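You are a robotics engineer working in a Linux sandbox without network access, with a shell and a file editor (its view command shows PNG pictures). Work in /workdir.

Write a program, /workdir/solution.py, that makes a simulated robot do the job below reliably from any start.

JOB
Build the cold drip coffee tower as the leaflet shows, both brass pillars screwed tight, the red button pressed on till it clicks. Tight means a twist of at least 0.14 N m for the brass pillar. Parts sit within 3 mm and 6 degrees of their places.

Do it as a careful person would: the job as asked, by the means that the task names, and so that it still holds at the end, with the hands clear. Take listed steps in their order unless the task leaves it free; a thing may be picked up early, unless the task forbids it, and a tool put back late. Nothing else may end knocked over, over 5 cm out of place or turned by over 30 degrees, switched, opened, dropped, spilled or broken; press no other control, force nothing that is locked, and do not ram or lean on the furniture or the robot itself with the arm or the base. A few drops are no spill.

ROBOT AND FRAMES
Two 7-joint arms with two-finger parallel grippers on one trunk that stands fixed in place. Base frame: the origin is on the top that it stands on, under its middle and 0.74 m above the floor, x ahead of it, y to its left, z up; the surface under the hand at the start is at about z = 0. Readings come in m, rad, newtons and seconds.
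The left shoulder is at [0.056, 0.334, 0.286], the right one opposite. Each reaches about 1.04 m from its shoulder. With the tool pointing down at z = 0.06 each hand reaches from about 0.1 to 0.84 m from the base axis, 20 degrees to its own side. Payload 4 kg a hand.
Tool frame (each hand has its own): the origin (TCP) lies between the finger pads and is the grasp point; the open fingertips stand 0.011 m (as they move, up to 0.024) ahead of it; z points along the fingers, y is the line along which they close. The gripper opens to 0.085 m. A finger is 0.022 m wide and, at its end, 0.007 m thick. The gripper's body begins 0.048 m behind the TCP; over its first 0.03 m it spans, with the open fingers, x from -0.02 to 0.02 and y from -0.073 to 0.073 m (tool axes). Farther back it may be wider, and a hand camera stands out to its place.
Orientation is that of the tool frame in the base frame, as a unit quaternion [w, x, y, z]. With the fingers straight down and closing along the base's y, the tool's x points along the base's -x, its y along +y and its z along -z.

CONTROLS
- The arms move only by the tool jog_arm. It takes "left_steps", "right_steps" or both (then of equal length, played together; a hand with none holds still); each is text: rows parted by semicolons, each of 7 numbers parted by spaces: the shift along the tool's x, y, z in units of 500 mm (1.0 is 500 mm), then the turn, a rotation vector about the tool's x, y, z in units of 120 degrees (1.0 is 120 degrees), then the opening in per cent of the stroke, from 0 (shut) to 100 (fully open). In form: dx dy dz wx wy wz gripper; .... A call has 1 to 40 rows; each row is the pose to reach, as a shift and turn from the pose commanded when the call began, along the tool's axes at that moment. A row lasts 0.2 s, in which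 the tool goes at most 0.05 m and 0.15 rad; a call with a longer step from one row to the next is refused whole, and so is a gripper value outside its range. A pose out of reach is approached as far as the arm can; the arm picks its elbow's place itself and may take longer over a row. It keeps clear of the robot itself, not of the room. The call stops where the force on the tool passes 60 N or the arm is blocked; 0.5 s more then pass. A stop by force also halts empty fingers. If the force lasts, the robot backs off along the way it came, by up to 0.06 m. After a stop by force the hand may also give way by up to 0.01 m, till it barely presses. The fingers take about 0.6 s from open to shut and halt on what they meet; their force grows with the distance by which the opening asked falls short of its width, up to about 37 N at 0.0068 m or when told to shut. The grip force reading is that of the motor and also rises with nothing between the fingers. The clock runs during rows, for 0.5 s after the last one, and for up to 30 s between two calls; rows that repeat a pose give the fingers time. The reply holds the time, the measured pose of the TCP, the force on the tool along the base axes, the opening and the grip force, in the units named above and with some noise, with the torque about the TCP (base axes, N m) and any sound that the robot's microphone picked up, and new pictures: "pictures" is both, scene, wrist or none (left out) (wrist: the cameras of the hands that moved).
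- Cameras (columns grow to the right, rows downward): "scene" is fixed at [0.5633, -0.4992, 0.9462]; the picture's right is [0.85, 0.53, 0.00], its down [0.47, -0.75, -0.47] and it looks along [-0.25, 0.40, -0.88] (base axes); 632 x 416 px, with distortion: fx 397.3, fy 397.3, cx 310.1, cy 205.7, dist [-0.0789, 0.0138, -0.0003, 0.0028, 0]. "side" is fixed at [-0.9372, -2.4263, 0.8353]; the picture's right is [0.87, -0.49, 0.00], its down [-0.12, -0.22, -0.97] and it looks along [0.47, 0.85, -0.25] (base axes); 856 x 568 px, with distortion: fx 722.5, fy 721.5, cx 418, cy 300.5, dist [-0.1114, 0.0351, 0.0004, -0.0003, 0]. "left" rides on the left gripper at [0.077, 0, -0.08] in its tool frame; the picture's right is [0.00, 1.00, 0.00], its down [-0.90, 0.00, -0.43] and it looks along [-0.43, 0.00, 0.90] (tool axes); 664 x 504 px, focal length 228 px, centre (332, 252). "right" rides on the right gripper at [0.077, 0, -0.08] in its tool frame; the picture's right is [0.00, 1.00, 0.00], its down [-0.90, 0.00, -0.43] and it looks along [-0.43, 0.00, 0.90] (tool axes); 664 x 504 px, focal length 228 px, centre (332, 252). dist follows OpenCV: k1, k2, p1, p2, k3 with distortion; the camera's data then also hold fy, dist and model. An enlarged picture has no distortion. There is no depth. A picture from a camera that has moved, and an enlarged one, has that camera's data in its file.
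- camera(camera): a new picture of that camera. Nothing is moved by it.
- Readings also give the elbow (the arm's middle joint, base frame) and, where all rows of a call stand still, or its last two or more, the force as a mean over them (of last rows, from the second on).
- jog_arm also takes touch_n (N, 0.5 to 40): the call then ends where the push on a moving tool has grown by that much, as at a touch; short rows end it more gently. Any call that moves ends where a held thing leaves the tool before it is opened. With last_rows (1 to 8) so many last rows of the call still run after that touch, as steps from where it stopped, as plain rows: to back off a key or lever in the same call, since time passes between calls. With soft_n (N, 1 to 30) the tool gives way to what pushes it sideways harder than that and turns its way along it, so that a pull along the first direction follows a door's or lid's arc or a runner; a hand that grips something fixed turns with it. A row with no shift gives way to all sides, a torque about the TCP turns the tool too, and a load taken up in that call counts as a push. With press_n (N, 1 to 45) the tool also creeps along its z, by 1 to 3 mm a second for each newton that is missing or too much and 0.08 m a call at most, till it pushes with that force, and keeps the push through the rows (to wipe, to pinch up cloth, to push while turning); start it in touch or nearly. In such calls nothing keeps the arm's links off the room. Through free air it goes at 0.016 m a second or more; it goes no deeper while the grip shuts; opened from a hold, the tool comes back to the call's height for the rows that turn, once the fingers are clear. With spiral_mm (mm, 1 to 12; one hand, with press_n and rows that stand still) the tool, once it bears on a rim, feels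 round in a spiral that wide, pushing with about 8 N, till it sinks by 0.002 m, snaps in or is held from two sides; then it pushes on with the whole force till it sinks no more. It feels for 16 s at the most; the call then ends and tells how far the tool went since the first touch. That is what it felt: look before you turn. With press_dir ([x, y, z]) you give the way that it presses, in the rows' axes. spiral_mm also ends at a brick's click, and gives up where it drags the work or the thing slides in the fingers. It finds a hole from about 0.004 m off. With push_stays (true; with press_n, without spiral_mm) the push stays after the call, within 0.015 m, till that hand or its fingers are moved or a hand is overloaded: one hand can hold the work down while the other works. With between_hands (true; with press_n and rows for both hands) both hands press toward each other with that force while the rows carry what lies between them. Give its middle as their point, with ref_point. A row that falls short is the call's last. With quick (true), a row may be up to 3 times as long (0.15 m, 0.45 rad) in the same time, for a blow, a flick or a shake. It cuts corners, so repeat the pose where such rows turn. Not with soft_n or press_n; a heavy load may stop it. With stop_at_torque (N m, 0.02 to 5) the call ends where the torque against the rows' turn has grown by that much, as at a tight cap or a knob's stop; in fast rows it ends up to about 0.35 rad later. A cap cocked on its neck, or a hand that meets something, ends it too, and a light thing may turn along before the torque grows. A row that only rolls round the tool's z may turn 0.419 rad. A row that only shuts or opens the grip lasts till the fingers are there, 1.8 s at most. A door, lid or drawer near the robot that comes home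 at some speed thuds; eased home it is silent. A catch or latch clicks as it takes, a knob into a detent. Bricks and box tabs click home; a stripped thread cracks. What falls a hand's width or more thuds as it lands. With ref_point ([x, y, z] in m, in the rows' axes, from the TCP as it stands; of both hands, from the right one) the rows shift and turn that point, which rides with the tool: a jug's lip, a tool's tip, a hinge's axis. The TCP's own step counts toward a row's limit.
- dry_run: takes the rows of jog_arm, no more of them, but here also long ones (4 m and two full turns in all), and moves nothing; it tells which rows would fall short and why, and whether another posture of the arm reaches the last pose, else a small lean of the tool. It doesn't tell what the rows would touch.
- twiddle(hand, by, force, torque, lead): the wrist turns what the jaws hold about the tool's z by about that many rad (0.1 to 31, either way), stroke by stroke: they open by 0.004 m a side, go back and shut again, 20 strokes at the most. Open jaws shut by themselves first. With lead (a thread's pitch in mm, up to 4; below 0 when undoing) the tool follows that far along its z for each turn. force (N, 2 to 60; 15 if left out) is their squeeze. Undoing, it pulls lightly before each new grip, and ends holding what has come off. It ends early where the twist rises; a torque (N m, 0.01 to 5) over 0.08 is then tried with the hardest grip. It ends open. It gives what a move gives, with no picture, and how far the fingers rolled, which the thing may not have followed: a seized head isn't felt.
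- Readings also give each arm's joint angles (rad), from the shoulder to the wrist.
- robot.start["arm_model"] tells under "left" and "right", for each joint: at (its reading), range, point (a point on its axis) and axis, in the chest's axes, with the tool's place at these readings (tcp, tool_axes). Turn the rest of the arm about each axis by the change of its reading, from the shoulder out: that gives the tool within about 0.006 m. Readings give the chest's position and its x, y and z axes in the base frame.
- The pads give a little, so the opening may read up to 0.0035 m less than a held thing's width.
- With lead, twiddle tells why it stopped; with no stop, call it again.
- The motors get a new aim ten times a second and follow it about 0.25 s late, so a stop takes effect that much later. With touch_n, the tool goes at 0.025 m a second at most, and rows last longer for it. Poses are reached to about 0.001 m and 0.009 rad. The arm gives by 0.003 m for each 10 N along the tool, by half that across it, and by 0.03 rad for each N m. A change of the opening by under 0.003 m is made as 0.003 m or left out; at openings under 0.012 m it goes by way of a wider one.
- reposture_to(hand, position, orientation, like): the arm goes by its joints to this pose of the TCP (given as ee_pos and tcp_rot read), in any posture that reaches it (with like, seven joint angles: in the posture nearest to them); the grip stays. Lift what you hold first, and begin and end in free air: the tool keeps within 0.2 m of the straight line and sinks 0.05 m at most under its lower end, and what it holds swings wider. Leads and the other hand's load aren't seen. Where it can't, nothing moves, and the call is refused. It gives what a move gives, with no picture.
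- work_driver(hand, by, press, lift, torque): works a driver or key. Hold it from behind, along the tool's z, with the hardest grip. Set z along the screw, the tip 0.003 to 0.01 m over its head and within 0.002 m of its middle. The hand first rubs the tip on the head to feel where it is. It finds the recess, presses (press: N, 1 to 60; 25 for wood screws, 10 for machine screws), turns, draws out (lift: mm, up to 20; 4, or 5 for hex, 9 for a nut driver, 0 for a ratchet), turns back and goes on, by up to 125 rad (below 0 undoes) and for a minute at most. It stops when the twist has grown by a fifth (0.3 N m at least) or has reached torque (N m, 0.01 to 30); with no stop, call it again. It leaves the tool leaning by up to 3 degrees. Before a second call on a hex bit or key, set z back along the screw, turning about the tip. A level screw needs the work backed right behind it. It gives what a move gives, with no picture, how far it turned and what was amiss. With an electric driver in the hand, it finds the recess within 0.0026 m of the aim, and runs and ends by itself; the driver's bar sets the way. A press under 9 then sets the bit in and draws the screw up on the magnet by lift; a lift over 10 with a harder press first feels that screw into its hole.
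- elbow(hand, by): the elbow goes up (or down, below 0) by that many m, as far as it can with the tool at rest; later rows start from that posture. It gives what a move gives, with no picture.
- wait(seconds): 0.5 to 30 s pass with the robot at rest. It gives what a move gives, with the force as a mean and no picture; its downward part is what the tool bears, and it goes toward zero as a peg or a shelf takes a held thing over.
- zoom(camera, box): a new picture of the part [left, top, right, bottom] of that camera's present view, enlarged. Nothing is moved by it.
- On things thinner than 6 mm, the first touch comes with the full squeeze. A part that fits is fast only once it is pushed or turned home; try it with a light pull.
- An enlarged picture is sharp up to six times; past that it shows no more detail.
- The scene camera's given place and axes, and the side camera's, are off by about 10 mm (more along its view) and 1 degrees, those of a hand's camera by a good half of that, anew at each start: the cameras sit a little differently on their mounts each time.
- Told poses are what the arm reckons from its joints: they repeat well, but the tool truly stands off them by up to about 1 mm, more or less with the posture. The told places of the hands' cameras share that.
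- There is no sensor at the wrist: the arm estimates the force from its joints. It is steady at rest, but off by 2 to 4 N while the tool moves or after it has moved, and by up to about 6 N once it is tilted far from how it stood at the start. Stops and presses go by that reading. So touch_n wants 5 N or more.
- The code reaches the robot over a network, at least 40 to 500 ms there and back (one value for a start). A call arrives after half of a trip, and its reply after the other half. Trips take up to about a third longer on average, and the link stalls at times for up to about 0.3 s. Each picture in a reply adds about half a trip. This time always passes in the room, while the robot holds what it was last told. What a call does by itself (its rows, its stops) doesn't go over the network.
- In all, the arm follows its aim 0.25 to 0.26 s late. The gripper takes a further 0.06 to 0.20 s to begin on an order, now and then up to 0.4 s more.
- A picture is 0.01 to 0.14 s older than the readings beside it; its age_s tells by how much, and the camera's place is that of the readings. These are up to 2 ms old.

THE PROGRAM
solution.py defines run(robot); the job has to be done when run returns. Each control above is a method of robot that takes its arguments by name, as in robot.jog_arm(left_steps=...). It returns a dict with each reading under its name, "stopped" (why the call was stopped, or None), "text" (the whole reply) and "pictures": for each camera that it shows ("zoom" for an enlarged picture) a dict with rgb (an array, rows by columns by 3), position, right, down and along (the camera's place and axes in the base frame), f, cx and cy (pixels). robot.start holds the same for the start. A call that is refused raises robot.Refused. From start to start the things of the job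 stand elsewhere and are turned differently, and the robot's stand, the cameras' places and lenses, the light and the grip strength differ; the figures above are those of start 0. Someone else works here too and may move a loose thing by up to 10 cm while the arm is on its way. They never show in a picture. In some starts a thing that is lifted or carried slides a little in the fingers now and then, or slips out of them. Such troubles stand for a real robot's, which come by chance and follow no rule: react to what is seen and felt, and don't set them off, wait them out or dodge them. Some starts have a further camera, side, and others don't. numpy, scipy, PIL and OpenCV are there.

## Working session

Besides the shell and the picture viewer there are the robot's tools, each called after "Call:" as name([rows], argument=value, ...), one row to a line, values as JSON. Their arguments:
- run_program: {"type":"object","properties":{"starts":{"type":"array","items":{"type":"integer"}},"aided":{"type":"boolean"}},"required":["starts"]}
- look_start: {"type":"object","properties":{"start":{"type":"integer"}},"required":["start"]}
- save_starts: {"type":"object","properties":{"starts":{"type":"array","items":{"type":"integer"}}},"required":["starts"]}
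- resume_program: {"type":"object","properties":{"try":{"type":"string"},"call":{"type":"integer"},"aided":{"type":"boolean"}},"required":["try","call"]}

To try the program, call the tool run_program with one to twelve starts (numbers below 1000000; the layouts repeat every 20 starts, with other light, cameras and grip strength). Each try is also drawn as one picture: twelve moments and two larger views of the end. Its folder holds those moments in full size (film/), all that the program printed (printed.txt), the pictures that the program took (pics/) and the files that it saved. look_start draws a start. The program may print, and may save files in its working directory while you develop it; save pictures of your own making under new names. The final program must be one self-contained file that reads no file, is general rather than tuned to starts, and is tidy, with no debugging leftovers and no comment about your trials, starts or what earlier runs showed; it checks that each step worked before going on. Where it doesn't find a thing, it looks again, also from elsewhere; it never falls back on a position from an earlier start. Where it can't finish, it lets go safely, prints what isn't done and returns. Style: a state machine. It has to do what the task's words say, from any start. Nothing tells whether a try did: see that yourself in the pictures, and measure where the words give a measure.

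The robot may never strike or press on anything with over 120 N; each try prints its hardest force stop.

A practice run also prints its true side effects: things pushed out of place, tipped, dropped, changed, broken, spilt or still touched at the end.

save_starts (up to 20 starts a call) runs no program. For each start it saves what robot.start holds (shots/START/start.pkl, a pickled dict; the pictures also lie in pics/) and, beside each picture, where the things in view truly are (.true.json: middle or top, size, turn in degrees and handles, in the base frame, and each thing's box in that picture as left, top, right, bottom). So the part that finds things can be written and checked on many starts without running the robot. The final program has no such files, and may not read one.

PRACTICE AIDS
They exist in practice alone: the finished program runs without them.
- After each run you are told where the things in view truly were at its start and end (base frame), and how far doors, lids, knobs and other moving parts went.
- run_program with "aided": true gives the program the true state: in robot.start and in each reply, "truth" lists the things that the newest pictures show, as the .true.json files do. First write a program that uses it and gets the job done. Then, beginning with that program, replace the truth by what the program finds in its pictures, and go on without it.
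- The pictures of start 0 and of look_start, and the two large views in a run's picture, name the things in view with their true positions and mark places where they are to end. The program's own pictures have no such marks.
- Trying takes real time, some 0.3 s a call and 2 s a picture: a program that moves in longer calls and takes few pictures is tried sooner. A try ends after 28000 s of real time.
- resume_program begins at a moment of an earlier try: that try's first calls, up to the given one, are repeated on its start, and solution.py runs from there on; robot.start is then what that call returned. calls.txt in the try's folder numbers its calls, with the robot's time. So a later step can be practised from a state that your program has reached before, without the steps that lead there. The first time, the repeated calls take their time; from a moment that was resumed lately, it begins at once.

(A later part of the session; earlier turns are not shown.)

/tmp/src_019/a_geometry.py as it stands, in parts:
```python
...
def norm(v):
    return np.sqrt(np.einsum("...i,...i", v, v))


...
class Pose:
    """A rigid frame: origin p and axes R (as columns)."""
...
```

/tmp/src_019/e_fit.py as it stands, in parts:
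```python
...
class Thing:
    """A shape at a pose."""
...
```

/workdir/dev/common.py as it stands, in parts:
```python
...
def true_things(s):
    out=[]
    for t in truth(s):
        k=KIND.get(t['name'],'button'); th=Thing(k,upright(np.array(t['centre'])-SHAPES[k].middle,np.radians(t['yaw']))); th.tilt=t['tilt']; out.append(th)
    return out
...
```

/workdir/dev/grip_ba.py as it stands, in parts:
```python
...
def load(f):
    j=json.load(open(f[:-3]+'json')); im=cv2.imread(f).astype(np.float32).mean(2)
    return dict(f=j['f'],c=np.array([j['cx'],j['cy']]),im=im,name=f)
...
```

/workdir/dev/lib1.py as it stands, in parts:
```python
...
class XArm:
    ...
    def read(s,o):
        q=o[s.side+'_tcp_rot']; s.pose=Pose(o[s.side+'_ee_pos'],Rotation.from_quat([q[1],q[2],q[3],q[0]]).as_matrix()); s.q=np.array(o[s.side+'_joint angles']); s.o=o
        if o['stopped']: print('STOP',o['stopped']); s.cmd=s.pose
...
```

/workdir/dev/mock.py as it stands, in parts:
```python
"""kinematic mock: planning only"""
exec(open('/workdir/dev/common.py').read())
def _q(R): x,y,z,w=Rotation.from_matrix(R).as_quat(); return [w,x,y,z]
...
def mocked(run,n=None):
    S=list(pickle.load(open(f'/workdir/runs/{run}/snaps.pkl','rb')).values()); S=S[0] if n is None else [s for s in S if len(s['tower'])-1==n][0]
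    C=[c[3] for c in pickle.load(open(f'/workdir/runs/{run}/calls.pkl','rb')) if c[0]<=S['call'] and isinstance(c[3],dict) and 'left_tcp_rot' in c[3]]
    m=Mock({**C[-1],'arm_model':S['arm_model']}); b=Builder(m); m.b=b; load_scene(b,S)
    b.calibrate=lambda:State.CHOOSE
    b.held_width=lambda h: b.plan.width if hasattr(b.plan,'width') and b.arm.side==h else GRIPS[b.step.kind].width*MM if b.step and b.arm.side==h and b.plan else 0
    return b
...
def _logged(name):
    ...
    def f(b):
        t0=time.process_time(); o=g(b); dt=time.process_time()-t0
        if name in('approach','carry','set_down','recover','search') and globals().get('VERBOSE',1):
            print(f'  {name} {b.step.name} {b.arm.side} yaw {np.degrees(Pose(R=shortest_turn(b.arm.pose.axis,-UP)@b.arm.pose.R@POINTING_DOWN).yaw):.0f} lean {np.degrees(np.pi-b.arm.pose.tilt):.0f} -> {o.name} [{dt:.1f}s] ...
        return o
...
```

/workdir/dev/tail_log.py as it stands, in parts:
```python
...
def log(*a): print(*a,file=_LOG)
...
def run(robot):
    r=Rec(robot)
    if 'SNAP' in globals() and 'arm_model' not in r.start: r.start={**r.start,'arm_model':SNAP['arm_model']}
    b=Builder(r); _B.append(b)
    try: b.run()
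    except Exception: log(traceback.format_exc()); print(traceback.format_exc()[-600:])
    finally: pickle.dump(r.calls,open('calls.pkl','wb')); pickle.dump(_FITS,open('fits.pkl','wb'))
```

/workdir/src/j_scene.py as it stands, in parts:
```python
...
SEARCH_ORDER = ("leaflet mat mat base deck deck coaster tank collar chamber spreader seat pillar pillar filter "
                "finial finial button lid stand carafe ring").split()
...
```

Call:
run_program(starts=[41,43,44,46,47,48,50,51])

```text
start 41: the program ran to its end; ended at 23 s after 28 calls; force stops 0; side effects: none; picture: runs/020_start41/film.png
truly, at the start (base frame, m): drip tower base middle [0.234, 0.001, 0.061], turned -59.0 degrees; cork coaster middle [0.185, 0.171, 0.021], turned -93.0 degrees; glass carafe middle [0.366, -0.406, 0.036], turned 98.0 degrees; carafe collar middle [0.359, -0.161, 0.015], turned 116.0 degrees; walnut deck middle [0.259, 0.328, 0.02], turned -93.0 degrees; walnut deck middle [0.349, 0.323, 0.02], turned -93.0 degrees; pillar finial middle [0.296, 0.214, 0.019], turned -124.0 degrees; pillar finial middle [0.347, -0.064, 0.011], turned -91.0 degrees; amber coffee chamber middle [0.023, -0.111, 0.026], turned -158.0 degrees; stem filter middle [0.284, -0.24, 0.03], turned 29.0 degrees; drip spreader middle [0.456, -0.286, 0.007], turned 88.0 degrees; drip valve seat middle [0.348, -0.319, 0.028], turned -159.0 degrees; valve rod middle [0.315, -0.387, 0.05], turned -90.0 degrees; blue water tank middle [0.093, -0.428, 0.023], turned 117.0 degrees; tank lid middle [0.157, -0.331, 0.016], turned 65.0 degrees; brass pillar middle [0.347, 0.202, 0.051], turned -93.0 degrees
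truly, at the end (base frame, m): drip tower base middle [0.234, 0.001, 0.061], turned -59.0 degrees; cork coaster middle [0.185, 0.171, 0.021], turned -93.0 degrees; glass carafe middle [0.366, -0.406, 0.036], turned 98.0 degrees; carafe collar middle [0.359, -0.161, 0.015], turned 116.0 degrees; walnut deck middle [0.259, 0.328, 0.02], turned -93.0 degrees; walnut deck middle [0.349, 0.323, 0.02], turned -93.0 degrees; pillar finial middle [0.296, 0.214, 0.019], turned -124.0 degrees; pillar finial middle [0.347, -0.064, 0.011], turned -91.0 degrees; amber coffee chamber middle [0.023, -0.111, 0.026], turned -158.0 degrees; stem filter middle [0.284, -0.24, 0.03], turned 29.0 degrees; drip spreader middle [0.456, -0.286, 0.007], turned 88.0 degrees; drip valve seat middle [0.348, -0.319, 0.028], turned -159.0 degrees; valve rod middle [0.315, -0.387, 0.05], turned -90.0 degrees; blue water tank middle [0.093, -0.428, 0.023], turned 117.0 degrees; tank lid middle [0.157, -0.331, 0.016], turned 65.0 degrees; brass pillar middle [0.347, 0.202, 0.051], turned -93.0 degrees

start 43: the program ran to its end; ended at 51 s after 29 calls; force stops 0; side effects: none; picture: runs/020_start43/film.png
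truly, at the start (base frame, m): drip tower base middle [0.29, 0.065, 0.061], turned -31.0 degrees; cork coaster middle [0.31, 0.21, 0.021], turned -90.0 degrees; glass carafe middle [0.258, -0.245, 0.034], turned 170.0 degrees; carafe collar middle [0.399, -0.098, 0.015], turned 39.0 degrees; walnut deck middle [0.375, 0.37, 0.02], turned -90.0 degrees; walnut deck middle [0.465, 0.37, 0.02], turned -90.0 degrees; pillar finial middle [0.395, 0.25, 0.019], turned -90.0 degrees; pillar finial middle [0.123, 0.171, 0.011], turned -97.0 degrees; amber coffee chamber middle [0.479, -0.308, 0.034], turned -156.0 degrees; stem filter middle [0.395, -0.187, 0.03], turned -90.0 degrees; drip spreader middle [0.458, 0.106, 0.007], turned 88.0 degrees; drip valve seat middle [0.216, -0.079, 0.02], turned 119.0 degrees; valve rod middle [0.415, -0.337, 0.05], turned -90.0 degrees; blue water tank middle [0.305, -0.37, 0.029], turned 114.0 degrees; tank lid middle [0.586, -0.224, 0.01], turned 59.0 degrees; brass pillar middle [0.47, 0.25, 0.051], turned -90.0 degrees
truly, at the end (base frame, m): drip tower base middle [0.29, 0.065, 0.061], turned -31.0 degrees; cork coaster middle [0.31, 0.21, 0.021], turned -90.0 degrees; glass carafe middle [0.258, -0.245, 0.034], turned 170.0 degrees; carafe collar middle [0.399, -0.098, 0.015], turned 39.0 degrees; walnut deck middle [0.375, 0.37, 0.02], turned -90.0 degrees; walnut deck middle [0.465, 0.37, 0.02], turned -90.0 degrees; pillar finial middle [0.395, 0.25, 0.019], turned -90.0 degrees; pillar finial middle [0.123, 0.171, 0.011], turned -97.0 degrees; amber coffee chamber middle [0.479, -0.308, 0.034], turned -156.0 degrees; stem filter middle [0.395, -0.187, 0.03], turned -90.0 degrees; drip spreader middle [0.458, 0.106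, 0.007], turned 88.0 degrees; drip valve seat middle [0.216, -0.079, 0.02], turned 119.0 degrees; valve rod middle [0.415, -0.337, 0.05], turned -90.0 degrees; blue water tank middle [0.305, -0.37, 0.029], turned 114.0 degrees; tank lid middle [0.586, -0.224, 0.01], turned 59.0 degrees; brass pillar middle [0.47, 0.25, 0.051], turned -90.0 degrees

start 44: the program ran to its end; ended at 23 s after 28 calls; force stops 0; side effects: none; picture: runs/020_start44/film.png
truly, at the start (base frame, m): drip tower base middle [0.208, 0.102, 0.061], turned 20.0 degrees; cork coaster middle [0.21, 0.26, 0.021], turned -90.0 degrees; glass carafe middle [0.132, -0.016, 0.028], turned 172.0 degrees; carafe collar middle [0.338, -0.024, 0.015], turned -28.0 degrees; walnut deck middle [0.275, 0.42, 0.02], turned -90.0 degrees; walnut deck middle [0.365, 0.42, 0.02], turned -90.0 degrees; pillar finial middle [0.295, 0.3, 0.019], turned -90.0 degrees; pillar finial middle [0.442, 0.435, 0.011], turned 69.0 degrees; amber coffee chamber middle [0.216, -0.407, 0.026], turned -122.0 degrees; stem filter middle [0.27, -0.193, 0.03], turned 107.0 degrees; drip spreader middle [0.553, -0.266, 0.007], turned 168.0 degrees; drip valve seat middle [0.359, -0.222, 0.028], turned -46.0 degrees; valve rod middle [0.315, -0.287, 0.05], turned -90.0 degrees; blue water tank middle [0.2, -0.14, 0.031], turned 162.0 degrees; tank lid middle [0.354, 0.161, 0.01], turned -164.0 degrees; brass pillar middle [0.37, 0.3, 0.051], turned -90.0 degrees
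truly, at the end (base frame, m): drip tower base middle [0.208, 0.102, 0.061], turned 20.0 degrees; cork coaster middle [0.21, 0.26, 0.021], turned -90.0 degrees; glass carafe middle [0.132, -0.016, 0.028], turned 172.0 degrees; carafe collar middle [0.338, -0.024, 0.015], turned -28.0 degrees; walnut deck middle [0.275, 0.42, 0.02], turned -90.0 degrees; walnut deck middle [0.365, 0.42, 0.02], turned -90.0 degrees; pillar finial middle [0.295, 0.3, 0.019], turned -90.0 degrees; pillar finial middle [0.442, 0.435, 0.011], turned 69.0 degrees; amber coffee chamber middle [0.216, -0.407, 0.026], turned -122.0 degrees; stem filter middle [0.27, -0.193, 0.03], turned 107.0 degrees; drip spreader middle [0.553, -0.266, 0.007], turned 168.0 degrees; drip valve seat middle [0.359, -0.222, 0.028], turned -46.0 degrees; valve rod middle [0.315, -0.287, 0.05], turned -90.0 degrees; blue water tank middle [0.2, -0.14, 0.031], turned 162.0 degrees; tank lid middle [0.354, 0.161, 0.01], turned -164.0 degrees; brass pillar middle [0.37, 0.3, 0.051], turned -90.0 degrees

start 46: the program ran to its end; ended at 58 s after 31 calls; force stops 0; side effects: none; picture: runs/020_start46/film.png
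truly, at the start (base frame, m): drip tower base middle [0.282, 0.109, 0.061], turned -24.0 degrees; cork coaster middle [0.26, 0.26, 0.021], turned -90.0 degrees; glass carafe middle [0.109, 0.205, 0.028], turned 137.0 degrees; carafe collar middle [0.243, -0.122, 0.015], turned -106.0 degrees; walnut deck middle [0.325, 0.42, 0.02], turned -90.0 degrees; walnut deck middle [0.415, 0.42, 0.02], turned -90.0 degrees; pillar finial middle [0.343, 0.319, 0.019], turned 12.0 degrees; pillar finial middle [0.269, 0.354, 0.019], turned 179.0 degrees; amber coffee chamber middle [0.276, -0.252, 0.034], turned 79.0 degrees; stem filter middle [0.325, -0.169, 0.03], turned 75.0 degrees; drip spreader middle [0.553, -0.19, 0.007], turned 42.0 degrees; drip valve seat middle [0.082, -0.138, 0.02], turned -43.0 degrees; valve rod middle [0.365, -0.287, 0.05], turned -90.0 degrees; blue water tank middle [0.291, -0.368, 0.023], turned -92.0 degrees; tank lid middle [0.452, -0.313, 0.015], turned 129.0 degrees; brass pillar middle [0.42, 0.3, 0.051], turned -90.0 degrees
truly, at the end (base frame, m): drip tower base middle [0.282, 0.109, 0.061], turned -24.0 degrees; cork coaster middle [0.26, 0.26, 0.021], turned -90.0 degrees; glass carafe middle [0.109, 0.205, 0.028], turned 137.0 degrees; carafe collar middle [0.243, -0.122, 0.015], turned -106.0 degrees; walnut deck middle [0.325, 0.42, 0.02], turned -90.0 degrees; walnut deck middle [0.415, 0.42, 0.02], turned -90.0 degrees; pillar finial middle [0.343, 0.319, 0.019], turned 12.0 degrees; pillar finial middle [0.269, 0.354, 0.019], turned 179.0 degrees; amber coffee chamber middle [0.276, -0.252, 0.034], turned 79.0 degrees; stem filter middle [0.325, -0.169, 0.03], turned 75.0 degrees; drip spreader middle [0.553, -0.19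, 0.007], turned 42.0 degrees; drip valve seat middle [0.082, -0.138, 0.02], turned -43.0 degrees; valve rod middle [0.365, -0.287, 0.05], turned -90.0 degrees; blue water tank middle [0.291, -0.368, 0.023], turned -92.0 degrees; tank lid middle [0.452, -0.313, 0.015], turned 129.0 degrees; brass pillar middle [0.42, 0.3, 0.051], turned -90.0 degrees

start 47: the program ran to its end; ended at 29 s after 29 calls; force stops 0; side effects: none; picture: runs/020_start47/film.png
truly, at the start (base frame, m): drip tower base middle [0.317, 0.058, 0.061], turned -96.0 degrees; cork coaster middle [0.289, 0.213, 0.021], turned -92.0 degrees; glass carafe middle [0.395, -0.082, 0.036], turned -166.0 degrees; carafe collar middle [0.47, -0.32, 0.015], turned -14.0 degrees; walnut deck middle [0.36, 0.37, 0.02], turned -92.0 degrees; walnut deck middle [0.45, 0.367, 0.02], turned -92.0 degrees; pillar finial middle [0.375, 0.25, 0.019], turned -92.0 degrees; pillar finial middle [0.234, 0.016, 0.011], turned -157.0 degrees; amber coffee chamber middle [0.455, -0.243, 0.034], turned -13.0 degrees; stem filter middle [0.378, -0.23, 0.03], turned -151.0 degrees; drip spreader middle [0.472, -0.11, 0.015], turned -90.0 degrees; drip valve seat middle [0.581, -0.291, 0.02], turned -27.0 degrees; valve rod middle [0.415, -0.337, 0.05], turned -90.0 degrees; blue water tank middle [0.194, -0.246, 0.023], turned 173.0 degrees; tank lid middle [0.395, -0.47, 0.01], turned 89.0 degrees; brass pillar middle [0.45, 0.247, 0.051], turned -92.0 degrees
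truly, at the end (base frame, m): drip tower base middle [0.317, 0.058, 0.061], turned -96.0 degrees; cork coaster middle [0.289, 0.213, 0.021], turned -92.0 degrees; glass carafe middle [0.395, -0.082, 0.036], turned -166.0 degrees; carafe collar middle [0.47, -0.32, 0.015], turned -14.0 degrees; walnut deck middle [0.36, 0.37, 0.02], turned -92.0 degrees; walnut deck middle [0.45, 0.367, 0.02], turned -92.0 degrees; pillar finial middle [0.375, 0.25, 0.019], turned -92.0 degrees; pillar finial middle [0.234, 0.016, 0.011], turned -157.0 degrees; amber coffee chamber middle [0.455, -0.243, 0.034], turned -13.0 degrees; stem filter middle [0.378, -0.23, 0.03], turned -151.0 degrees; drip spreader middle [0.472, -0.11, 0.015], turned -90.0 degrees; drip valve seat middle [0.581, -0.291, 0.02], turned -27.0 degrees; valve rod middle [0.415, -0.337, 0.05], turned -90.0 degrees; blue water tank middle [0.194, -0.246, 0.023], turned 173.0 degrees; tank lid middle [0.395, -0.47, 0.01], turned 89.0 degrees; brass pillar middle [0.45, 0.247, 0.051], turned -92.0 degrees

start 48: the program ran to its end; ended at 33 s after 28 calls; force stops 0; side effects: none; picture: runs/020_start48/film.png
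truly, at the start (base frame, m): drip tower base middle [0.238, 0.03, 0.061], turned 4.0 degrees; cork coaster middle [0.26, 0.21, 0.021], turned -90.0 degrees; glass carafe middle [0.38, -0.025, 0.028], turned 114.0 degrees; carafe collar middle [0.235, -0.101, 0.015], turned 175.0 degrees; walnut deck middle [0.325, 0.37, 0.02], turned -90.0 degrees; walnut deck middle [0.415, 0.37, 0.02], turned -90.0 degrees; pillar finial middle [0.37, 0.265, 0.019], turned -70.0 degrees; pillar finial middle [0.542, 0.388, 0.011], turned -110.0 degrees; amber coffee chamber middle [0.271, -0.435, 0.026], turned 72.0 degrees; stem filter middle [0.345, -0.187, 0.03], turned -90.0 degrees; drip spreader middle [0.275, -0.193, 0.015], turned -112.0 degrees; drip valve seat middle [0.173, -0.269, 0.02], turned -173.0 degrees; valve rod middle [0.365, -0.337, 0.05], turned -90.0 degrees; blue water tank middle [0.097, -0.062, 0.023], turned 27.0 degrees; tank lid middle [0.542, -0.324, 0.01], turned 145.0 degrees; brass pillar middle [0.42, 0.25, 0.051], turned -90.0 degrees
truly, at the end (base frame, m): drip tower base middle [0.238, 0.03, 0.061], turned 4.0 degrees; cork coaster middle [0.26, 0.21, 0.021], turned -90.0 degrees; glass carafe middle [0.38, -0.025, 0.028], turned 114.0 degrees; carafe collar middle [0.235, -0.101, 0.015], turned 175.0 degrees; walnut deck middle [0.325, 0.37, 0.02], turned -90.0 degrees; walnut deck middle [0.415, 0.37, 0.02], turned -90.0 degrees; pillar finial middle [0.37, 0.265, 0.019], turned -70.0 degrees; pillar finial middle [0.542, 0.388, 0.011], turned -110.0 degrees; amber coffee chamber middle [0.271, -0.435, 0.026], turned 72.0 degrees; stem filter middle [0.345, -0.187, 0.03], turned -90.0 degrees; drip spreader middle [0.275, -0.193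, 0.015], turned -112.0 degrees; drip valve seat middle [0.173, -0.269, 0.02], turned -173.0 degrees; valve rod middle [0.365, -0.337, 0.05], turned -90.0 degrees; blue water tank middle [0.097, -0.062, 0.023], turned 27.0 degrees; tank lid middle [0.542, -0.324, 0.01], turned 145.0 degrees; brass pillar middle [0.42, 0.25, 0.051], turned -90.0 degrees

start 50: the program ran to its end; ended at 29 s after 28 calls; force stops 0; side effects: none; picture: runs/020_start50/film.png
truly, at the start (base frame, m): drip tower base middle [0.234, 0.025, 0.061], turned 155.0 degrees; cork coaster middle [0.248, 0.172, 0.021], turned -83.0 degrees; glass carafe middle [0.072, -0.106, 0.028], turned -36.0 degrees; carafe collar middle [0.403, -0.308, 0.015], turned 133.0 degrees; walnut deck middle [0.292, 0.339, 0.02], turned -83.0 degrees; walnut deck middle [0.381, 0.35, 0.02], turned -83.0 degrees; pillar finial middle [0.289, 0.24, 0.019], turned -83.0 degrees; pillar finial middle [0.378, 0.08, 0.011], turned -108.0 degrees; amber coffee chamber middle [0.384, -0.09, 0.026], turned -19.0 degrees; stem filter middle [0.345, -0.237, 0.03], turned -90.0 degrees; drip spreader middle [0.422, -0.503, 0.007], turned 126.0 degrees; drip valve seat middle [0.297, -0.328, 0.028], turned 123.0 degrees; valve rod middle [0.365, -0.387, 0.05], turned -90.0 degrees; blue water tank middle [0.283, -0.48, 0.023], turned -99.0 degrees; tank lid middle [0.224, -0.11, 0.015], turned 157.0 degrees; brass pillar middle [0.401, 0.232, 0.051], turned -83.0 degrees
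truly, at the end (base frame, m): drip tower base middle [0.234, 0.025, 0.061], turned 155.0 degrees; cork coaster middle [0.248, 0.172, 0.021], turned -83.0 degrees; glass carafe middle [0.072, -0.106, 0.028], turned -36.0 degrees; carafe collar middle [0.403, -0.308, 0.015], turned 133.0 degrees; walnut deck middle [0.292, 0.339, 0.02], turned -83.0 degrees; walnut deck middle [0.381, 0.35, 0.02], turned -83.0 degrees; pillar finial middle [0.289, 0.24, 0.019], turned -83.0 degrees; pillar finial middle [0.378, 0.08, 0.011], turned -108.0 degrees; amber coffee chamber middle [0.384, -0.09, 0.026], turned -19.0 degrees; stem filter middle [0.345, -0.237, 0.03], turned -90.0 degrees; drip spreader middle [0.422, -0.503, 0.007], turned 126.0 degrees; drip valve seat middle [0.297, -0.328, 0.028], turned 123.0 degrees; valve rod middle [0.365, -0.387, 0.05], turned -90.0 degrees; blue water tank middle [0.283, -0.48, 0.023], turned -99.0 degrees; tank lid middle [0.224, -0.11, 0.015], turned 157.0 degrees; brass pillar middle [0.401, 0.232, 0.051], turned -83.0 degrees

start 51: the program ran to its end; ended at 28 s after 28 calls; force stops 0; side effects: none; picture: runs/020_start51/film.png
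truly, at the start (base frame, m): drip tower base middle [0.282, 0.089, 0.061], turned -172.0 degrees; cork coaster middle [0.31, 0.21, 0.021], turned -90.0 degrees; glass carafe middle [0.442, -0.006, 0.028], turned 139.0 degrees; carafe collar middle [0.171, -0.065, 0.007], turned -138.0 degrees; walnut deck middle [0.375, 0.37, 0.02], turned -90.0 degrees; walnut deck middle [0.465, 0.37, 0.02], turned -90.0 degrees; pillar finial middle [0.395, 0.25, 0.019], turned -90.0 degrees; pillar finial middle [0.242, 0.311, 0.011], turned 47.0 degrees; amber coffee chamber middle [0.192, -0.301, 0.026], turned -156.0 degrees; stem filter middle [0.368, -0.166, 0.03], turned 2.0 degrees; drip spreader middle [0.472, -0.11, 0.015], turned -90.0 degrees; drip valve seat middle [0.39, -0.097, 0.028], turned -41.0 degrees; valve rod middle [0.415, -0.337, 0.05], turned -90.0 degrees; blue water tank middle [0.558, -0.378, 0.023], turned -19.0 degrees; tank lid middle [0.48, -0.244, 0.018], turned 101.0 degrees; brass pillar middle [0.47, 0.25, 0.051], turned -90.0 degrees
truly, at the end (base frame, m): drip tower base middle [0.282, 0.089, 0.061], turned -172.0 degrees; cork coaster middle [0.31, 0.21, 0.021], turned -90.0 degrees; glass carafe middle [0.442, -0.006, 0.028], turned 139.0 degrees; carafe collar middle [0.171, -0.065, 0.007], turned -138.0 degrees; walnut deck middle [0.375, 0.37, 0.02], turned -90.0 degrees; walnut deck middle [0.465, 0.37, 0.02], turned -90.0 degrees; pillar finial middle [0.395, 0.25, 0.019], turned -90.0 degrees; pillar finial middle [0.242, 0.311, 0.011], turned 47.0 degrees; amber coffee chamber middle [0.192, -0.301, 0.026], turned -156.0 degrees; stem filter middle [0.368, -0.166, 0.03], turned 2.0 degrees; drip spreader middle [0.472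, -0.11, 0.015], turned -90.0 degrees; drip valve seat middle [0.39, -0.097, 0.028], turned -41.0 degrees; valve rod middle [0.415, -0.337, 0.05], turned -90.0 degrees; blue water tank middle [0.558, -0.378, 0.023], turned -19.0 degrees; tank lid middle [0.48, -0.244, 0.018], turned 101.0 degrees; brass pillar middle [0.47, 0.25, 0.051], turned -90.0 degrees
```

```bash
cd /workdir; cat > dev/svchk.py <<'E'
"""svchk.py RUN.. : survey result against truth"""
exec(open('/workdir/dev/common.py').read())
for r in sys.argv[1:]:
    r=r.rstrip('/').split('/')[-1]; S=list(pickle.load(open(f'/workdir/runs/{r}/snaps.pkl','rb')).values())[0]; st=int(r.split('start')[1])
    T=[Thing(k,Pose(p,R)) for k,p,R in S['fixed']+S['loose']+list(S['tower'].values())]
    miss=list(SEARCH_ORDER); [miss.remove(t.kind) for t in T if t.kind in miss]
    bad=[]
    for t in true_things(st):
        d=min([norm(t.middle-u.middle) for u in T if u.kind.replace('stand','rod')==t.kind],default=9)
        if d>.003: bad.append(f'{t.kind}:{d*1000:.1f}')
    L=open(f'/workdir/runs/{r}/log.txt').read()
    ev=sorted((float(l.split()[2]),l.split()[1]) for l in L.split('\n') if l.startswith('  search'))[:3]
    print(r,'missing',miss,'off',bad,'weak',ev,'bounds',np.round(S['low'],2),np.round(S['high'],2),'calls',S['call'],[l.split()[-1] for l in L.split('\n') if ' mb' in l][-1])
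E
python3 dev/svchk.py runs/020_*
```

```text
020_start41 missing [] off [] weak [(0.43, 'stand'), (0.46, 'carafe'), (0.46, 'filter')] bounds [-0.06 -0.59] [0.63 0.59] calls 28 mb124
020_start43 missing [] off ['base:3.1'] weak [(0.36, 'carafe'), (0.47, 'base'), (0.47, 'stand')] bounds [-0.06 -0.54] [0.73 0.64] calls 29 mb127
020_start44 missing [] off [] weak [(0.45, 'carafe'), (0.53, 'lid'), (0.54, 'stand')] bounds [-0.06 -0.49] [0.63 0.69] calls 28 mb124
020_start46 missing [] off [] weak [(0.39, 'seat'), (0.46, 'carafe'), (0.47, 'stand')] bounds [-0.06 -0.49] [0.68 0.69] calls 31 mb124
020_start47 missing [] off ['base:3.6', 'coaster:3.7', 'deck:4.0', 'finial:3.4', 'spreader:3.8', 'pillar:4.0'] weak [(0.42, 'stand'), (0.45, 'finial'), (0.46, 'carafe')] bounds [-0.06 -0.54] [0.73 0.64] calls 29 mb126
020_start48 missing [] off [] weak [(0.45, 'stand'), (0.55, 'carafe'), (0.58, 'filter')] bounds [-0.06 -0.54] [0.68 0.64] calls 28 mb124
020_start50 missing [] off ['lid:5.9'] weak [(0.47, 'stand'), (0.5, 'carafe'), (0.52, 'lid')] bounds [-0.06 -0.59] [0.68 0.59] calls 28 mb124
020_start51 missing [] off [] weak [(0.48, 'carafe'), (0.48, 'stand'), (0.55, 'pillar')] bounds [-0.06 -0.54] [0.73 0.64] calls 28 mb124
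```

Call:
run_program(starts=[52,53,54,55,57,58,59])

```text
start 52: the program ran to its end; ended at 32 s after 29 calls; force stops 0; side effects: none; picture: runs/021_start52/film.png
truly, at the start (base frame, m): drip tower base middle [0.321, 0.039, 0.061], turned -104.0 degrees; cork coaster middle [0.298, 0.206, 0.021], turned -88.0 degrees; glass carafe middle [0.642, -0.264, 0.028], turned -91.0 degrees; carafe collar middle [0.442, -0.007, 0.007], turned -15.0 degrees; walnut deck middle [0.358, 0.368, 0.02], turned -88.0 degrees; walnut deck middle [0.448, 0.371, 0.02], turned -88.0 degrees; pillar finial middle [0.381, 0.248, 0.019], turned -88.0 degrees; pillar finial middle [0.229, -0.055, 0.011], turned 54.0 degrees; amber coffee chamber middle [0.372, -0.403, 0.026], turned -165.0 degrees; stem filter middle [0.385, -0.165, 0.03], turned -100.0 degrees; drip spreader middle [0.3, -0.105, 0.015], turned 9.0 degrees; drip valve seat middle [0.427, -0.273, 0.028], turned -110.0 degrees; valve rod middle [0.415, -0.337, 0.05], turned -90.0 degrees; blue water tank middle [0.278, -0.368, 0.029], turned -12.0 degrees; tank lid middle [0.173, -0.189, 0.01], turned 7.0 degrees; brass pillar middle [0.456, 0.251, 0.051], turned -88.0 degrees
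truly, at the end (base frame, m): drip tower base middle [0.321, 0.039, 0.061], turned -104.0 degrees; cork coaster middle [0.298, 0.206, 0.021], turned -88.0 degrees; glass carafe middle [0.642, -0.264, 0.028], turned -91.0 degrees; carafe collar middle [0.442, -0.007, 0.007], turned -15.0 degrees; walnut deck middle [0.358, 0.368, 0.02], turned -88.0 degrees; walnut deck middle [0.448, 0.371, 0.02], turned -88.0 degrees; pillar finial middle [0.381, 0.248, 0.019], turned -88.0 degrees; pillar finial middle [0.229, -0.055, 0.011], turned 54.0 degrees; amber coffee chamber middle [0.372, -0.403, 0.026], turned -165.0 degrees; stem filter middle [0.385, -0.165, 0.03], turned -100.0 degrees; drip spreader middle [0.3, -0.105, 0.015], turned 9.0 degrees; drip valve seat middle [0.427, -0.273, 0.028], turned -110.0 degrees; valve rod middle [0.415, -0.337, 0.05], turned -90.0 degrees; blue water tank middle [0.278, -0.368, 0.029], turned -12.0 degrees; tank lid middle [0.173, -0.189, 0.01], turned 7.0 degrees; brass pillar middle [0.456, 0.251, 0.051], turned -88.0 degrees

start 53: the program ran to its end; ended at 44 s after 28 calls; force stops 0; side effects: none; picture: runs/021_start53/film.png
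truly, at the start (base frame, m): drip tower base middle [0.236, 0.11, 0.061], turned -86.0 degrees; cork coaster middle [0.23, 0.272, 0.021], turned -95.0 degrees; glass carafe middle [0.124, -0.021, 0.028], turned -12.0 degrees; carafe collar middle [0.455, -0.256, 0.013], turned -148.0 degrees; walnut deck middle [0.308, 0.426, 0.02], turned -95.0 degrees; walnut deck middle [0.398, 0.418, 0.02], turned -95.0 degrees; pillar finial middle [0.338, 0.31, 0.019], turned -83.0 degrees; pillar finial middle [0.199, 0.343, 0.019], turned -73.0 degrees; amber coffee chamber middle [0.273, -0.063, 0.034], turned 3.0 degrees; stem filter middle [0.345, -0.137, 0.03], turned -90.0 degrees; drip spreader middle [0.164, -0.145, 0.007], turned -26.0 degrees; drip valve seat middle [0.365, 0.043, 0.02], turned 15.0 degrees; valve rod middle [0.365, -0.287, 0.05], turned -90.0 degrees; blue water tank middle [0.203, -0.305, 0.028], turned -173.0 degrees; tank lid middle [0.345, -0.074, 0.018], turned -95.0 degrees; brass pillar middle [0.393, 0.298, 0.051], turned -95.0 degrees
truly, at the end (base frame, m): drip tower base middle [0.236, 0.11, 0.061], turned -86.0 degrees; cork coaster middle [0.23, 0.272, 0.021], turned -95.0 degrees; glass carafe middle [0.124, -0.021, 0.028], turned -12.0 degrees; carafe collar middle [0.455, -0.256, 0.013], turned -148.0 degrees; walnut deck middle [0.308, 0.426, 0.02], turned -95.0 degrees; walnut deck middle [0.398, 0.418, 0.02], turned -95.0 degrees; pillar finial middle [0.338, 0.31, 0.019], turned -83.0 degrees; pillar finial middle [0.199, 0.343, 0.019], turned -73.0 degrees; amber coffee chamber middle [0.273, -0.063, 0.034], turned 3.0 degrees; stem filter middle [0.345, -0.137, 0.03], turned -90.0 degrees; drip spreader middle [0.164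, -0.145, 0.007], turned -26.0 degrees; drip valve seat middle [0.365, 0.043, 0.02], turned 15.0 degrees; valve rod middle [0.365, -0.287, 0.05], turned -90.0 degrees; blue water tank middle [0.203, -0.305, 0.028], turned -173.0 degrees; tank lid middle [0.345, -0.074, 0.018], turned -95.0 degrees; brass pillar middle [0.393, 0.298, 0.051], turned -95.0 degrees

start 54: the program ran to its end; ended at 24 s after 28 calls; force stops 0; side effects: none; picture: runs/021_start54/film.png
truly, at the start (base frame, m): drip tower base middle [0.277, 0.096, 0.061], turned -170.0 degrees; cork coaster middle [0.297, 0.22, 0.021], turned -93.0 degrees; glass carafe middle [0.155, -0.07, 0.028], turned -146.0 degrees; carafe collar middle [0.469, -0.226, 0.015], turned 116.0 degrees; walnut deck middle [0.37, 0.377, 0.02], turned -93.0 degrees; walnut deck middle [0.46, 0.373, 0.02], turned -93.0 degrees; pillar finial middle [0.355, 0.265, 0.019], turned -92.0 degrees; pillar finial middle [0.272, -0.036, 0.011], turned 164.0 degrees; amber coffee chamber middle [0.441, -0.436, 0.026], turned -87.0 degrees; stem filter middle [0.395, -0.187, 0.03], turned -90.0 degrees; drip spreader middle [0.553, -0.224, 0.007], turned -59.0 degrees; drip valve seat middle [0.328, -0.155, 0.028], turned -96.0 degrees; valve rod middle [0.415, -0.337, 0.05], turned -90.0 degrees; blue water tank middle [0.186, -0.169, 0.023], turned 91.0 degrees; tank lid middle [0.382, -0.017, 0.01], turned -132.0 degrees; brass pillar middle [0.459, 0.253, 0.051], turned -93.0 degrees
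truly, at the end (base frame, m): drip tower base middle [0.277, 0.096, 0.061], turned -170.0 degrees; cork coaster middle [0.297, 0.22, 0.021], turned -93.0 degrees; glass carafe middle [0.155, -0.07, 0.028], turned -146.0 degrees; carafe collar middle [0.469, -0.226, 0.015], turned 116.0 degrees; walnut deck middle [0.37, 0.377, 0.02], turned -93.0 degrees; walnut deck middle [0.46, 0.373, 0.02], turned -93.0 degrees; pillar finial middle [0.355, 0.265, 0.019], turned -92.0 degrees; pillar finial middle [0.272, -0.036, 0.011], turned 164.0 degrees; amber coffee chamber middle [0.441, -0.436, 0.026], turned -87.0 degrees; stem filter middle [0.395, -0.187, 0.03], turned -90.0 degrees; drip spreader middle [0.553, -0.224, 0.007], turned -59.0 degrees; drip valve seat middle [0.328, -0.155, 0.028], turned -96.0 degrees; valve rod middle [0.415, -0.337, 0.05], turned -90.0 degrees; blue water tank middle [0.186, -0.169, 0.023], turned 91.0 degrees; tank lid middle [0.382, -0.017, 0.01], turned -132.0 degrees; brass pillar middle [0.459, 0.253, 0.051], turned -93.0 degrees

start 55: the program ran to its end; ended at 30 s after 28 calls; force stops 0; side effects: none; picture: runs/021_start55/film.png
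truly, at the start (base frame, m): drip tower base middle [0.32, 0.106, 0.061], turned -95.0 degrees; cork coaster middle [0.31, 0.26, 0.021], turned -90.0 degrees; glass carafe middle [0.495, -0.244, 0.036], turned -54.0 degrees; carafe collar middle [0.327, -0.264, 0.015], turned 65.0 degrees; walnut deck middle [0.375, 0.42, 0.02], turned -90.0 degrees; walnut deck middle [0.465, 0.42, 0.02], turned -90.0 degrees; pillar finial middle [0.419, 0.315, 0.019], turned -5.0 degrees; pillar finial middle [0.68, 0.343, 0.011], turned 24.0 degrees; amber coffee chamber middle [0.445, 0.027, 0.026], turned -101.0 degrees; stem filter middle [0.396, -0.18, 0.03], turned 119.0 degrees; drip spreader middle [0.152, -0.009, 0.007], turned -17.0 degrees; drip valve seat middle [0.432, -0.375, 0.02], turned 173.0 degrees; valve rod middle [0.415, -0.287, 0.05], turned -90.0 degrees; blue water tank middle [0.574, -0.344, 0.023], turned 95.0 degrees; tank lid middle [0.432, -0.089, 0.018], turned -60.0 degrees; brass pillar middle [0.47, 0.3, 0.051], turned -90.0 degrees
truly, at the end (base frame, m): drip tower base middle [0.32, 0.106, 0.061], turned -95.0 degrees; cork coaster middle [0.31, 0.26, 0.021], turned -90.0 degrees; glass carafe middle [0.495, -0.244, 0.036], turned -54.0 degrees; carafe collar middle [0.327, -0.264, 0.015], turned 65.0 degrees; walnut deck middle [0.375, 0.42, 0.02], turned -90.0 degrees; walnut deck middle [0.465, 0.42, 0.02], turned -90.0 degrees; pillar finial middle [0.419, 0.315, 0.019], turned -5.0 degrees; pillar finial middle [0.68, 0.343, 0.011], turned 24.0 degrees; amber coffee chamber middle [0.445, 0.027, 0.026], turned -101.0 degrees; stem filter middle [0.396, -0.18, 0.03], turned 119.0 degrees; drip spreader middle [0.152, -0.009,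 0.007], turned -17.0 degrees; drip valve seat middle [0.432, -0.375, 0.02], turned 173.0 degrees; valve rod middle [0.415, -0.287, 0.05], turned -90.0 degrees; blue water tank middle [0.574, -0.344, 0.023], turned 95.0 degrees; tank lid middle [0.432, -0.089, 0.018], turned -60.0 degrees; brass pillar middle [0.47, 0.3, 0.051], turned -90.0 degrees

start 57: the program ran to its end; ended at 40 s after 28 calls; force stops 0; side effects: none; picture: runs/021_start57/film.png
truly, at the start (base frame, m): drip tower base middle [0.275, 0.06, 0.061], turned 122.0 degrees; cork coaster middle [0.277, 0.229, 0.021], turned -93.0 degrees; glass carafe middle [0.438, -0.026, 0.028], turned -80.0 degrees; carafe collar middle [0.331, -0.138, 0.015], turned -39.0 degrees; walnut deck middle [0.352, 0.385, 0.02], turned -93.0 degrees; walnut deck middle [0.442, 0.38, 0.02], turned -93.0 degrees; pillar finial middle [0.394, 0.264, 0.019], turned -10.0 degrees; pillar finial middle [0.258, 0.398, 0.019], turned 130.0 degrees; amber coffee chamber middle [0.192, -0.291, 0.026], turned 79.0 degrees; stem filter middle [0.395, -0.187, 0.03], turned -90.0 degrees; drip spreader middle [0.46, -0.307, 0.015], turned 5.0 degrees; drip valve seat middle [0.155, -0.386, 0.02], turned -111.0 degrees; valve rod middle [0.415, -0.337, 0.05], turned -90.0 degrees; blue water tank middle [0.534, -0.416, 0.023], turned 122.0 degrees; tank lid middle [0.579, -0.238, 0.01], turned 88.0 degrees; brass pillar middle [0.439, 0.26, 0.051], turned -93.0 degrees
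truly, at the end (base frame, m): drip tower base middle [0.275, 0.06, 0.061], turned 122.0 degrees; cork coaster middle [0.277, 0.229, 0.021], turned -93.0 degrees; glass carafe middle [0.438, -0.026, 0.028], turned -80.0 degrees; carafe collar middle [0.331, -0.138, 0.015], turned -39.0 degrees; walnut deck middle [0.352, 0.385, 0.02], turned -93.0 degrees; walnut deck middle [0.442, 0.38, 0.02], turned -93.0 degrees; pillar finial middle [0.394, 0.264, 0.019], turned -10.0 degrees; pillar finial middle [0.258, 0.398, 0.019], turned 130.0 degrees; amber coffee chamber middle [0.192, -0.291, 0.026], turned 79.0 degrees; stem filter middle [0.395, -0.187, 0.03], turned -90.0 degrees; drip spreader middle [0.46, -0.307, 0.015], turned 5.0 degrees; drip valve seat middle [0.155, -0.386, 0.02], turned -111.0 degrees; valve rod middle [0.415, -0.337, 0.05], turned -90.0 degrees; blue water tank middle [0.534, -0.416, 0.023], turned 122.0 degrees; tank lid middle [0.579, -0.238, 0.01], turned 88.0 degrees; brass pillar middle [0.439, 0.26, 0.051], turned -93.0 degrees

start 58: the program ran to its end; ended at 31 s after 28 calls; force stops 0; side effects: none; picture: runs/021_start58/film.png
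truly, at the start (base frame, m): drip tower base middle [0.3, 0.061, 0.061], turned -47.0 degrees; cork coaster middle [0.304, 0.218, 0.021], turned -86.0 degrees; glass carafe middle [0.203, -0.338, 0.028], turned 137.0 degrees; carafe collar middle [0.309, -0.461, 0.007], turned -172.0 degrees; walnut deck middle [0.359, 0.381, 0.02], turned -86.0 degrees; walnut deck middle [0.449, 0.387, 0.02], turned -86.0 degrees; pillar finial middle [0.387, 0.263, 0.019], turned -86.0 degrees; pillar finial middle [0.538, 0.389, 0.011], turned 122.0 degrees; amber coffee chamber middle [0.125, -0.093, 0.026], turned 156.0 degrees; stem filter middle [0.395, -0.187, 0.03], turned -90.0 degrees; drip spreader middle [0.351, -0.283, 0.015], turned -180.0 degrees; drip valve seat middle [0.473, -0.349, 0.028], turned -176.0 degrees; valve rod middle [0.415, -0.337, 0.05], turned -90.0 degrees; blue water tank middle [0.21, -0.076, 0.023], turned -173.0 degrees; tank lid middle [0.612, -0.216, 0.01], turned 30.0 degrees; brass pillar middle [0.462, 0.267, 0.051], turned -86.0 degrees
truly, at the end (base frame, m): drip tower base middle [0.3, 0.061, 0.061], turned -47.0 degrees; cork coaster middle [0.304, 0.218, 0.021], turned -86.0 degrees; glass carafe middle [0.203, -0.338, 0.028], turned 137.0 degrees; carafe collar middle [0.309, -0.461, 0.007], turned -172.0 degrees; walnut deck middle [0.359, 0.381, 0.02], turned -86.0 degrees; walnut deck middle [0.449, 0.387, 0.02], turned -86.0 degrees; pillar finial middle [0.387, 0.263, 0.019], turned -86.0 degrees; pillar finial middle [0.538, 0.389, 0.011], turned 122.0 degrees; amber coffee chamber middle [0.125, -0.093, 0.026], turned 156.0 degrees; stem filter middle [0.395, -0.187, 0.03], turned -90.0 degrees; drip spreader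 middle [0.351, -0.283, 0.015], turned -180.0 degrees; drip valve seat middle [0.473, -0.349, 0.028], turned -176.0 degrees; valve rod middle [0.415, -0.337, 0.05], turned -90.0 degrees; blue water tank middle [0.21, -0.076, 0.023], turned -173.0 degrees; tank lid middle [0.612, -0.216, 0.01], turned 30.0 degrees; brass pillar middle [0.462, 0.267, 0.051], turned -86.0 degrees

start 59: the program ran to its end; ended at 21 s after 28 calls; force stops 0; side effects: none; picture: runs/021_start59/film.png
truly, at the start (base frame, m): drip tower base middle [0.279, 0.048, 0.061], turned -97.0 degrees; cork coaster middle [0.265, 0.225, 0.021], turned -98.0 degrees; glass carafe middle [0.371, -0.101, 0.036], turned 11.0 degrees; carafe collar middle [0.49, -0.221, 0.015], turned 61.0 degrees; walnut deck middle [0.351, 0.374, 0.02], turned -98.0 degrees; walnut deck middle [0.44, 0.362, 0.02], turned -98.0 degrees; pillar finial middle [0.387, 0.255, 0.019], turned -132.0 degrees; pillar finial middle [0.184, -0.085, 0.011], turned 19.0 degrees; amber coffee chamber middle [0.186, -0.277, 0.026], turned 72.0 degrees; stem filter middle [0.419, -0.192, 0.03], turned 169.0 degrees; drip spreader middle [0.62, -0.221, 0.007], turned -39.0 degrees; drip valve seat middle [0.099, -0.067, 0.02], turned -81.0 degrees; valve rod middle [0.415, -0.337, 0.05], turned -90.0 degrees; blue water tank middle [0.319, -0.28, 0.031], turned 115.0 degrees; tank lid middle [0.3, -0.379, 0.015], turned 2.0 degrees; brass pillar middle [0.429, 0.242, 0.051], turned -98.0 degrees
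truly, at the end (base frame, m): drip tower base middle [0.279, 0.048, 0.061], turned -97.0 degrees; cork coaster middle [0.265, 0.225, 0.021], turned -98.0 degrees; glass carafe middle [0.371, -0.101, 0.036], turned 11.0 degrees; carafe collar middle [0.49, -0.221, 0.015], turned 61.0 degrees; walnut deck middle [0.351, 0.374, 0.02], turned -98.0 degrees; walnut deck middle [0.44, 0.362, 0.02], turned -98.0 degrees; pillar finial middle [0.387, 0.255, 0.019], turned -132.0 degrees; pillar finial middle [0.184, -0.085, 0.011], turned 19.0 degrees; amber coffee chamber middle [0.186, -0.277, 0.026], turned 72.0 degrees; stem filter middle [0.419, -0.192, 0.03], turned 169.0 degrees; drip spreader middle [0.62, -0.221, 0.007], turned -39.0 degrees; drip valve seat middle [0.099, -0.067, 0.02], turned -81.0 degrees; valve rod middle [0.415, -0.337, 0.05], turned -90.0 degrees; blue water tank middle [0.319, -0.28, 0.031], turned 115.0 degrees; tank lid middle [0.3, -0.379, 0.015], turned 2.0 degrees; brass pillar middle [0.429, 0.242, 0.051], turned -98.0 degrees
```

```bash
cd /workdir; python3 dev/svchk.py runs/021_*; ls runs/01[3-7]*/snaps.pkl
```

```text
021_start52 missing [] off [] weak [(0.47, 'carafe'), (0.47, 'lid'), (0.49, 'stand')] bounds [-0.06 -0.54] [0.73 0.64] calls 29 mb124
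021_start53 missing [] off [] weak [(0.43, 'carafe'), (0.44, 'stand'), (0.55, 'pillar')] bounds [-0.06 -0.49] [0.68 0.69] calls 28 mb124
021_start54 missing [] off [] weak [(0.44, 'stand'), (0.49, 'filter'), (0.54, 'base')] bounds [-0.06 -0.54] [0.72 0.64] calls 28 mb124
021_start55 missing [] off [] weak [(0.42, 'finial'), (0.46, 'carafe'), (0.47, 'stand')] bounds [-0.06 -0.49] [0.73 0.69] calls 28 mb127
021_start57 missing [] off [] weak [(0.46, 'stand'), (0.49, 'filter'), (0.51, 'carafe')] bounds [-0.06 -0.54] [0.73 0.64] calls 28 mb126
021_start58 missing [] off [] weak [(0.44, 'carafe'), (0.48, 'filter'), (0.51, 'stand')] bounds [-0.06 -0.55] [0.73 0.64] calls 28 mb125
021_start59 missing [] off [] weak [(0.41, 'carafe'), (0.43, 'filter'), (0.43, 'stand')] bounds [-0.06 -0.54] [0.72 0.64] calls 28 mb124
runs/013_start0/snaps.pkl
runs/014_start0/snaps.pkl
runs/015_start0/snaps.pkl
runs/016_start0/snaps.pkl
runs/017_start0/snaps.pkl
```

```bash
cd /workdir; cat > dev/mock_all.py <<'E'
"""mock_all.py [runs..]: plans every layout"""
import sys; _A=sys.argv[1:]
exec(open('/workdir/dev/mock.py').read())
RUNS=_A or ['013_start0']+[r.split('/')[-1] for r in sorted(glob.glob('/workdir/runs/02[01]_start*'))]+[f'019_start{i}' for i in(2,5,9,16)]
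import io,contextlib,multiprocessing as mp
def one(r):
    f=io.StringIO(); t0=time.process_time()
    with contextlib.redirect_stdout(f):
        b=mocked(r,0); b.run()
    L=f.getvalue().split('\n'); odd=[l.strip() for l in L if l and not(l.startswith('  ') and 'lean 0 -> ' in l and ('LOCATE' in l or 'ALIGN' in l))]
    return f'{r} rows {b.robot.rows} cpu {time.process_time()-t0:.0f}: '+' | '.join(odd).replace('approach ','a:').replace('carry ','c:').replace(' -> LOCATE','').replace(' -> ALIGN','')
with mp.Pool(2) as p:
    for o in p.imap(one,RUNS): print(o,flush=True)
E
OMP_NUM_THREADS=1 OPENBLAS_NUM_THREADS=1 timeout 570 python3 dev/mock_all.py | cut -c1-900
```

```text
multiprocessing.pool.RemoteTraceback: 
"""
Traceback (most recent call last):
  File "/workdir/dev/mock_all.py", line 9, in one
    b=mocked(r,0); b.run()
  File "<string>", line 32, in mocked
KeyError: 'arm_model'
"""

The above exception was the direct cause of the following exception:

Traceback (most recent call last):
  File "/workdir/dev/mock_all.py", line 13, in <module>
    for o in p.imap(one,RUNS): print(o,flush=True)
             ~~~~~~^^^^^^^^^^
KeyError: 'arm_model'
```

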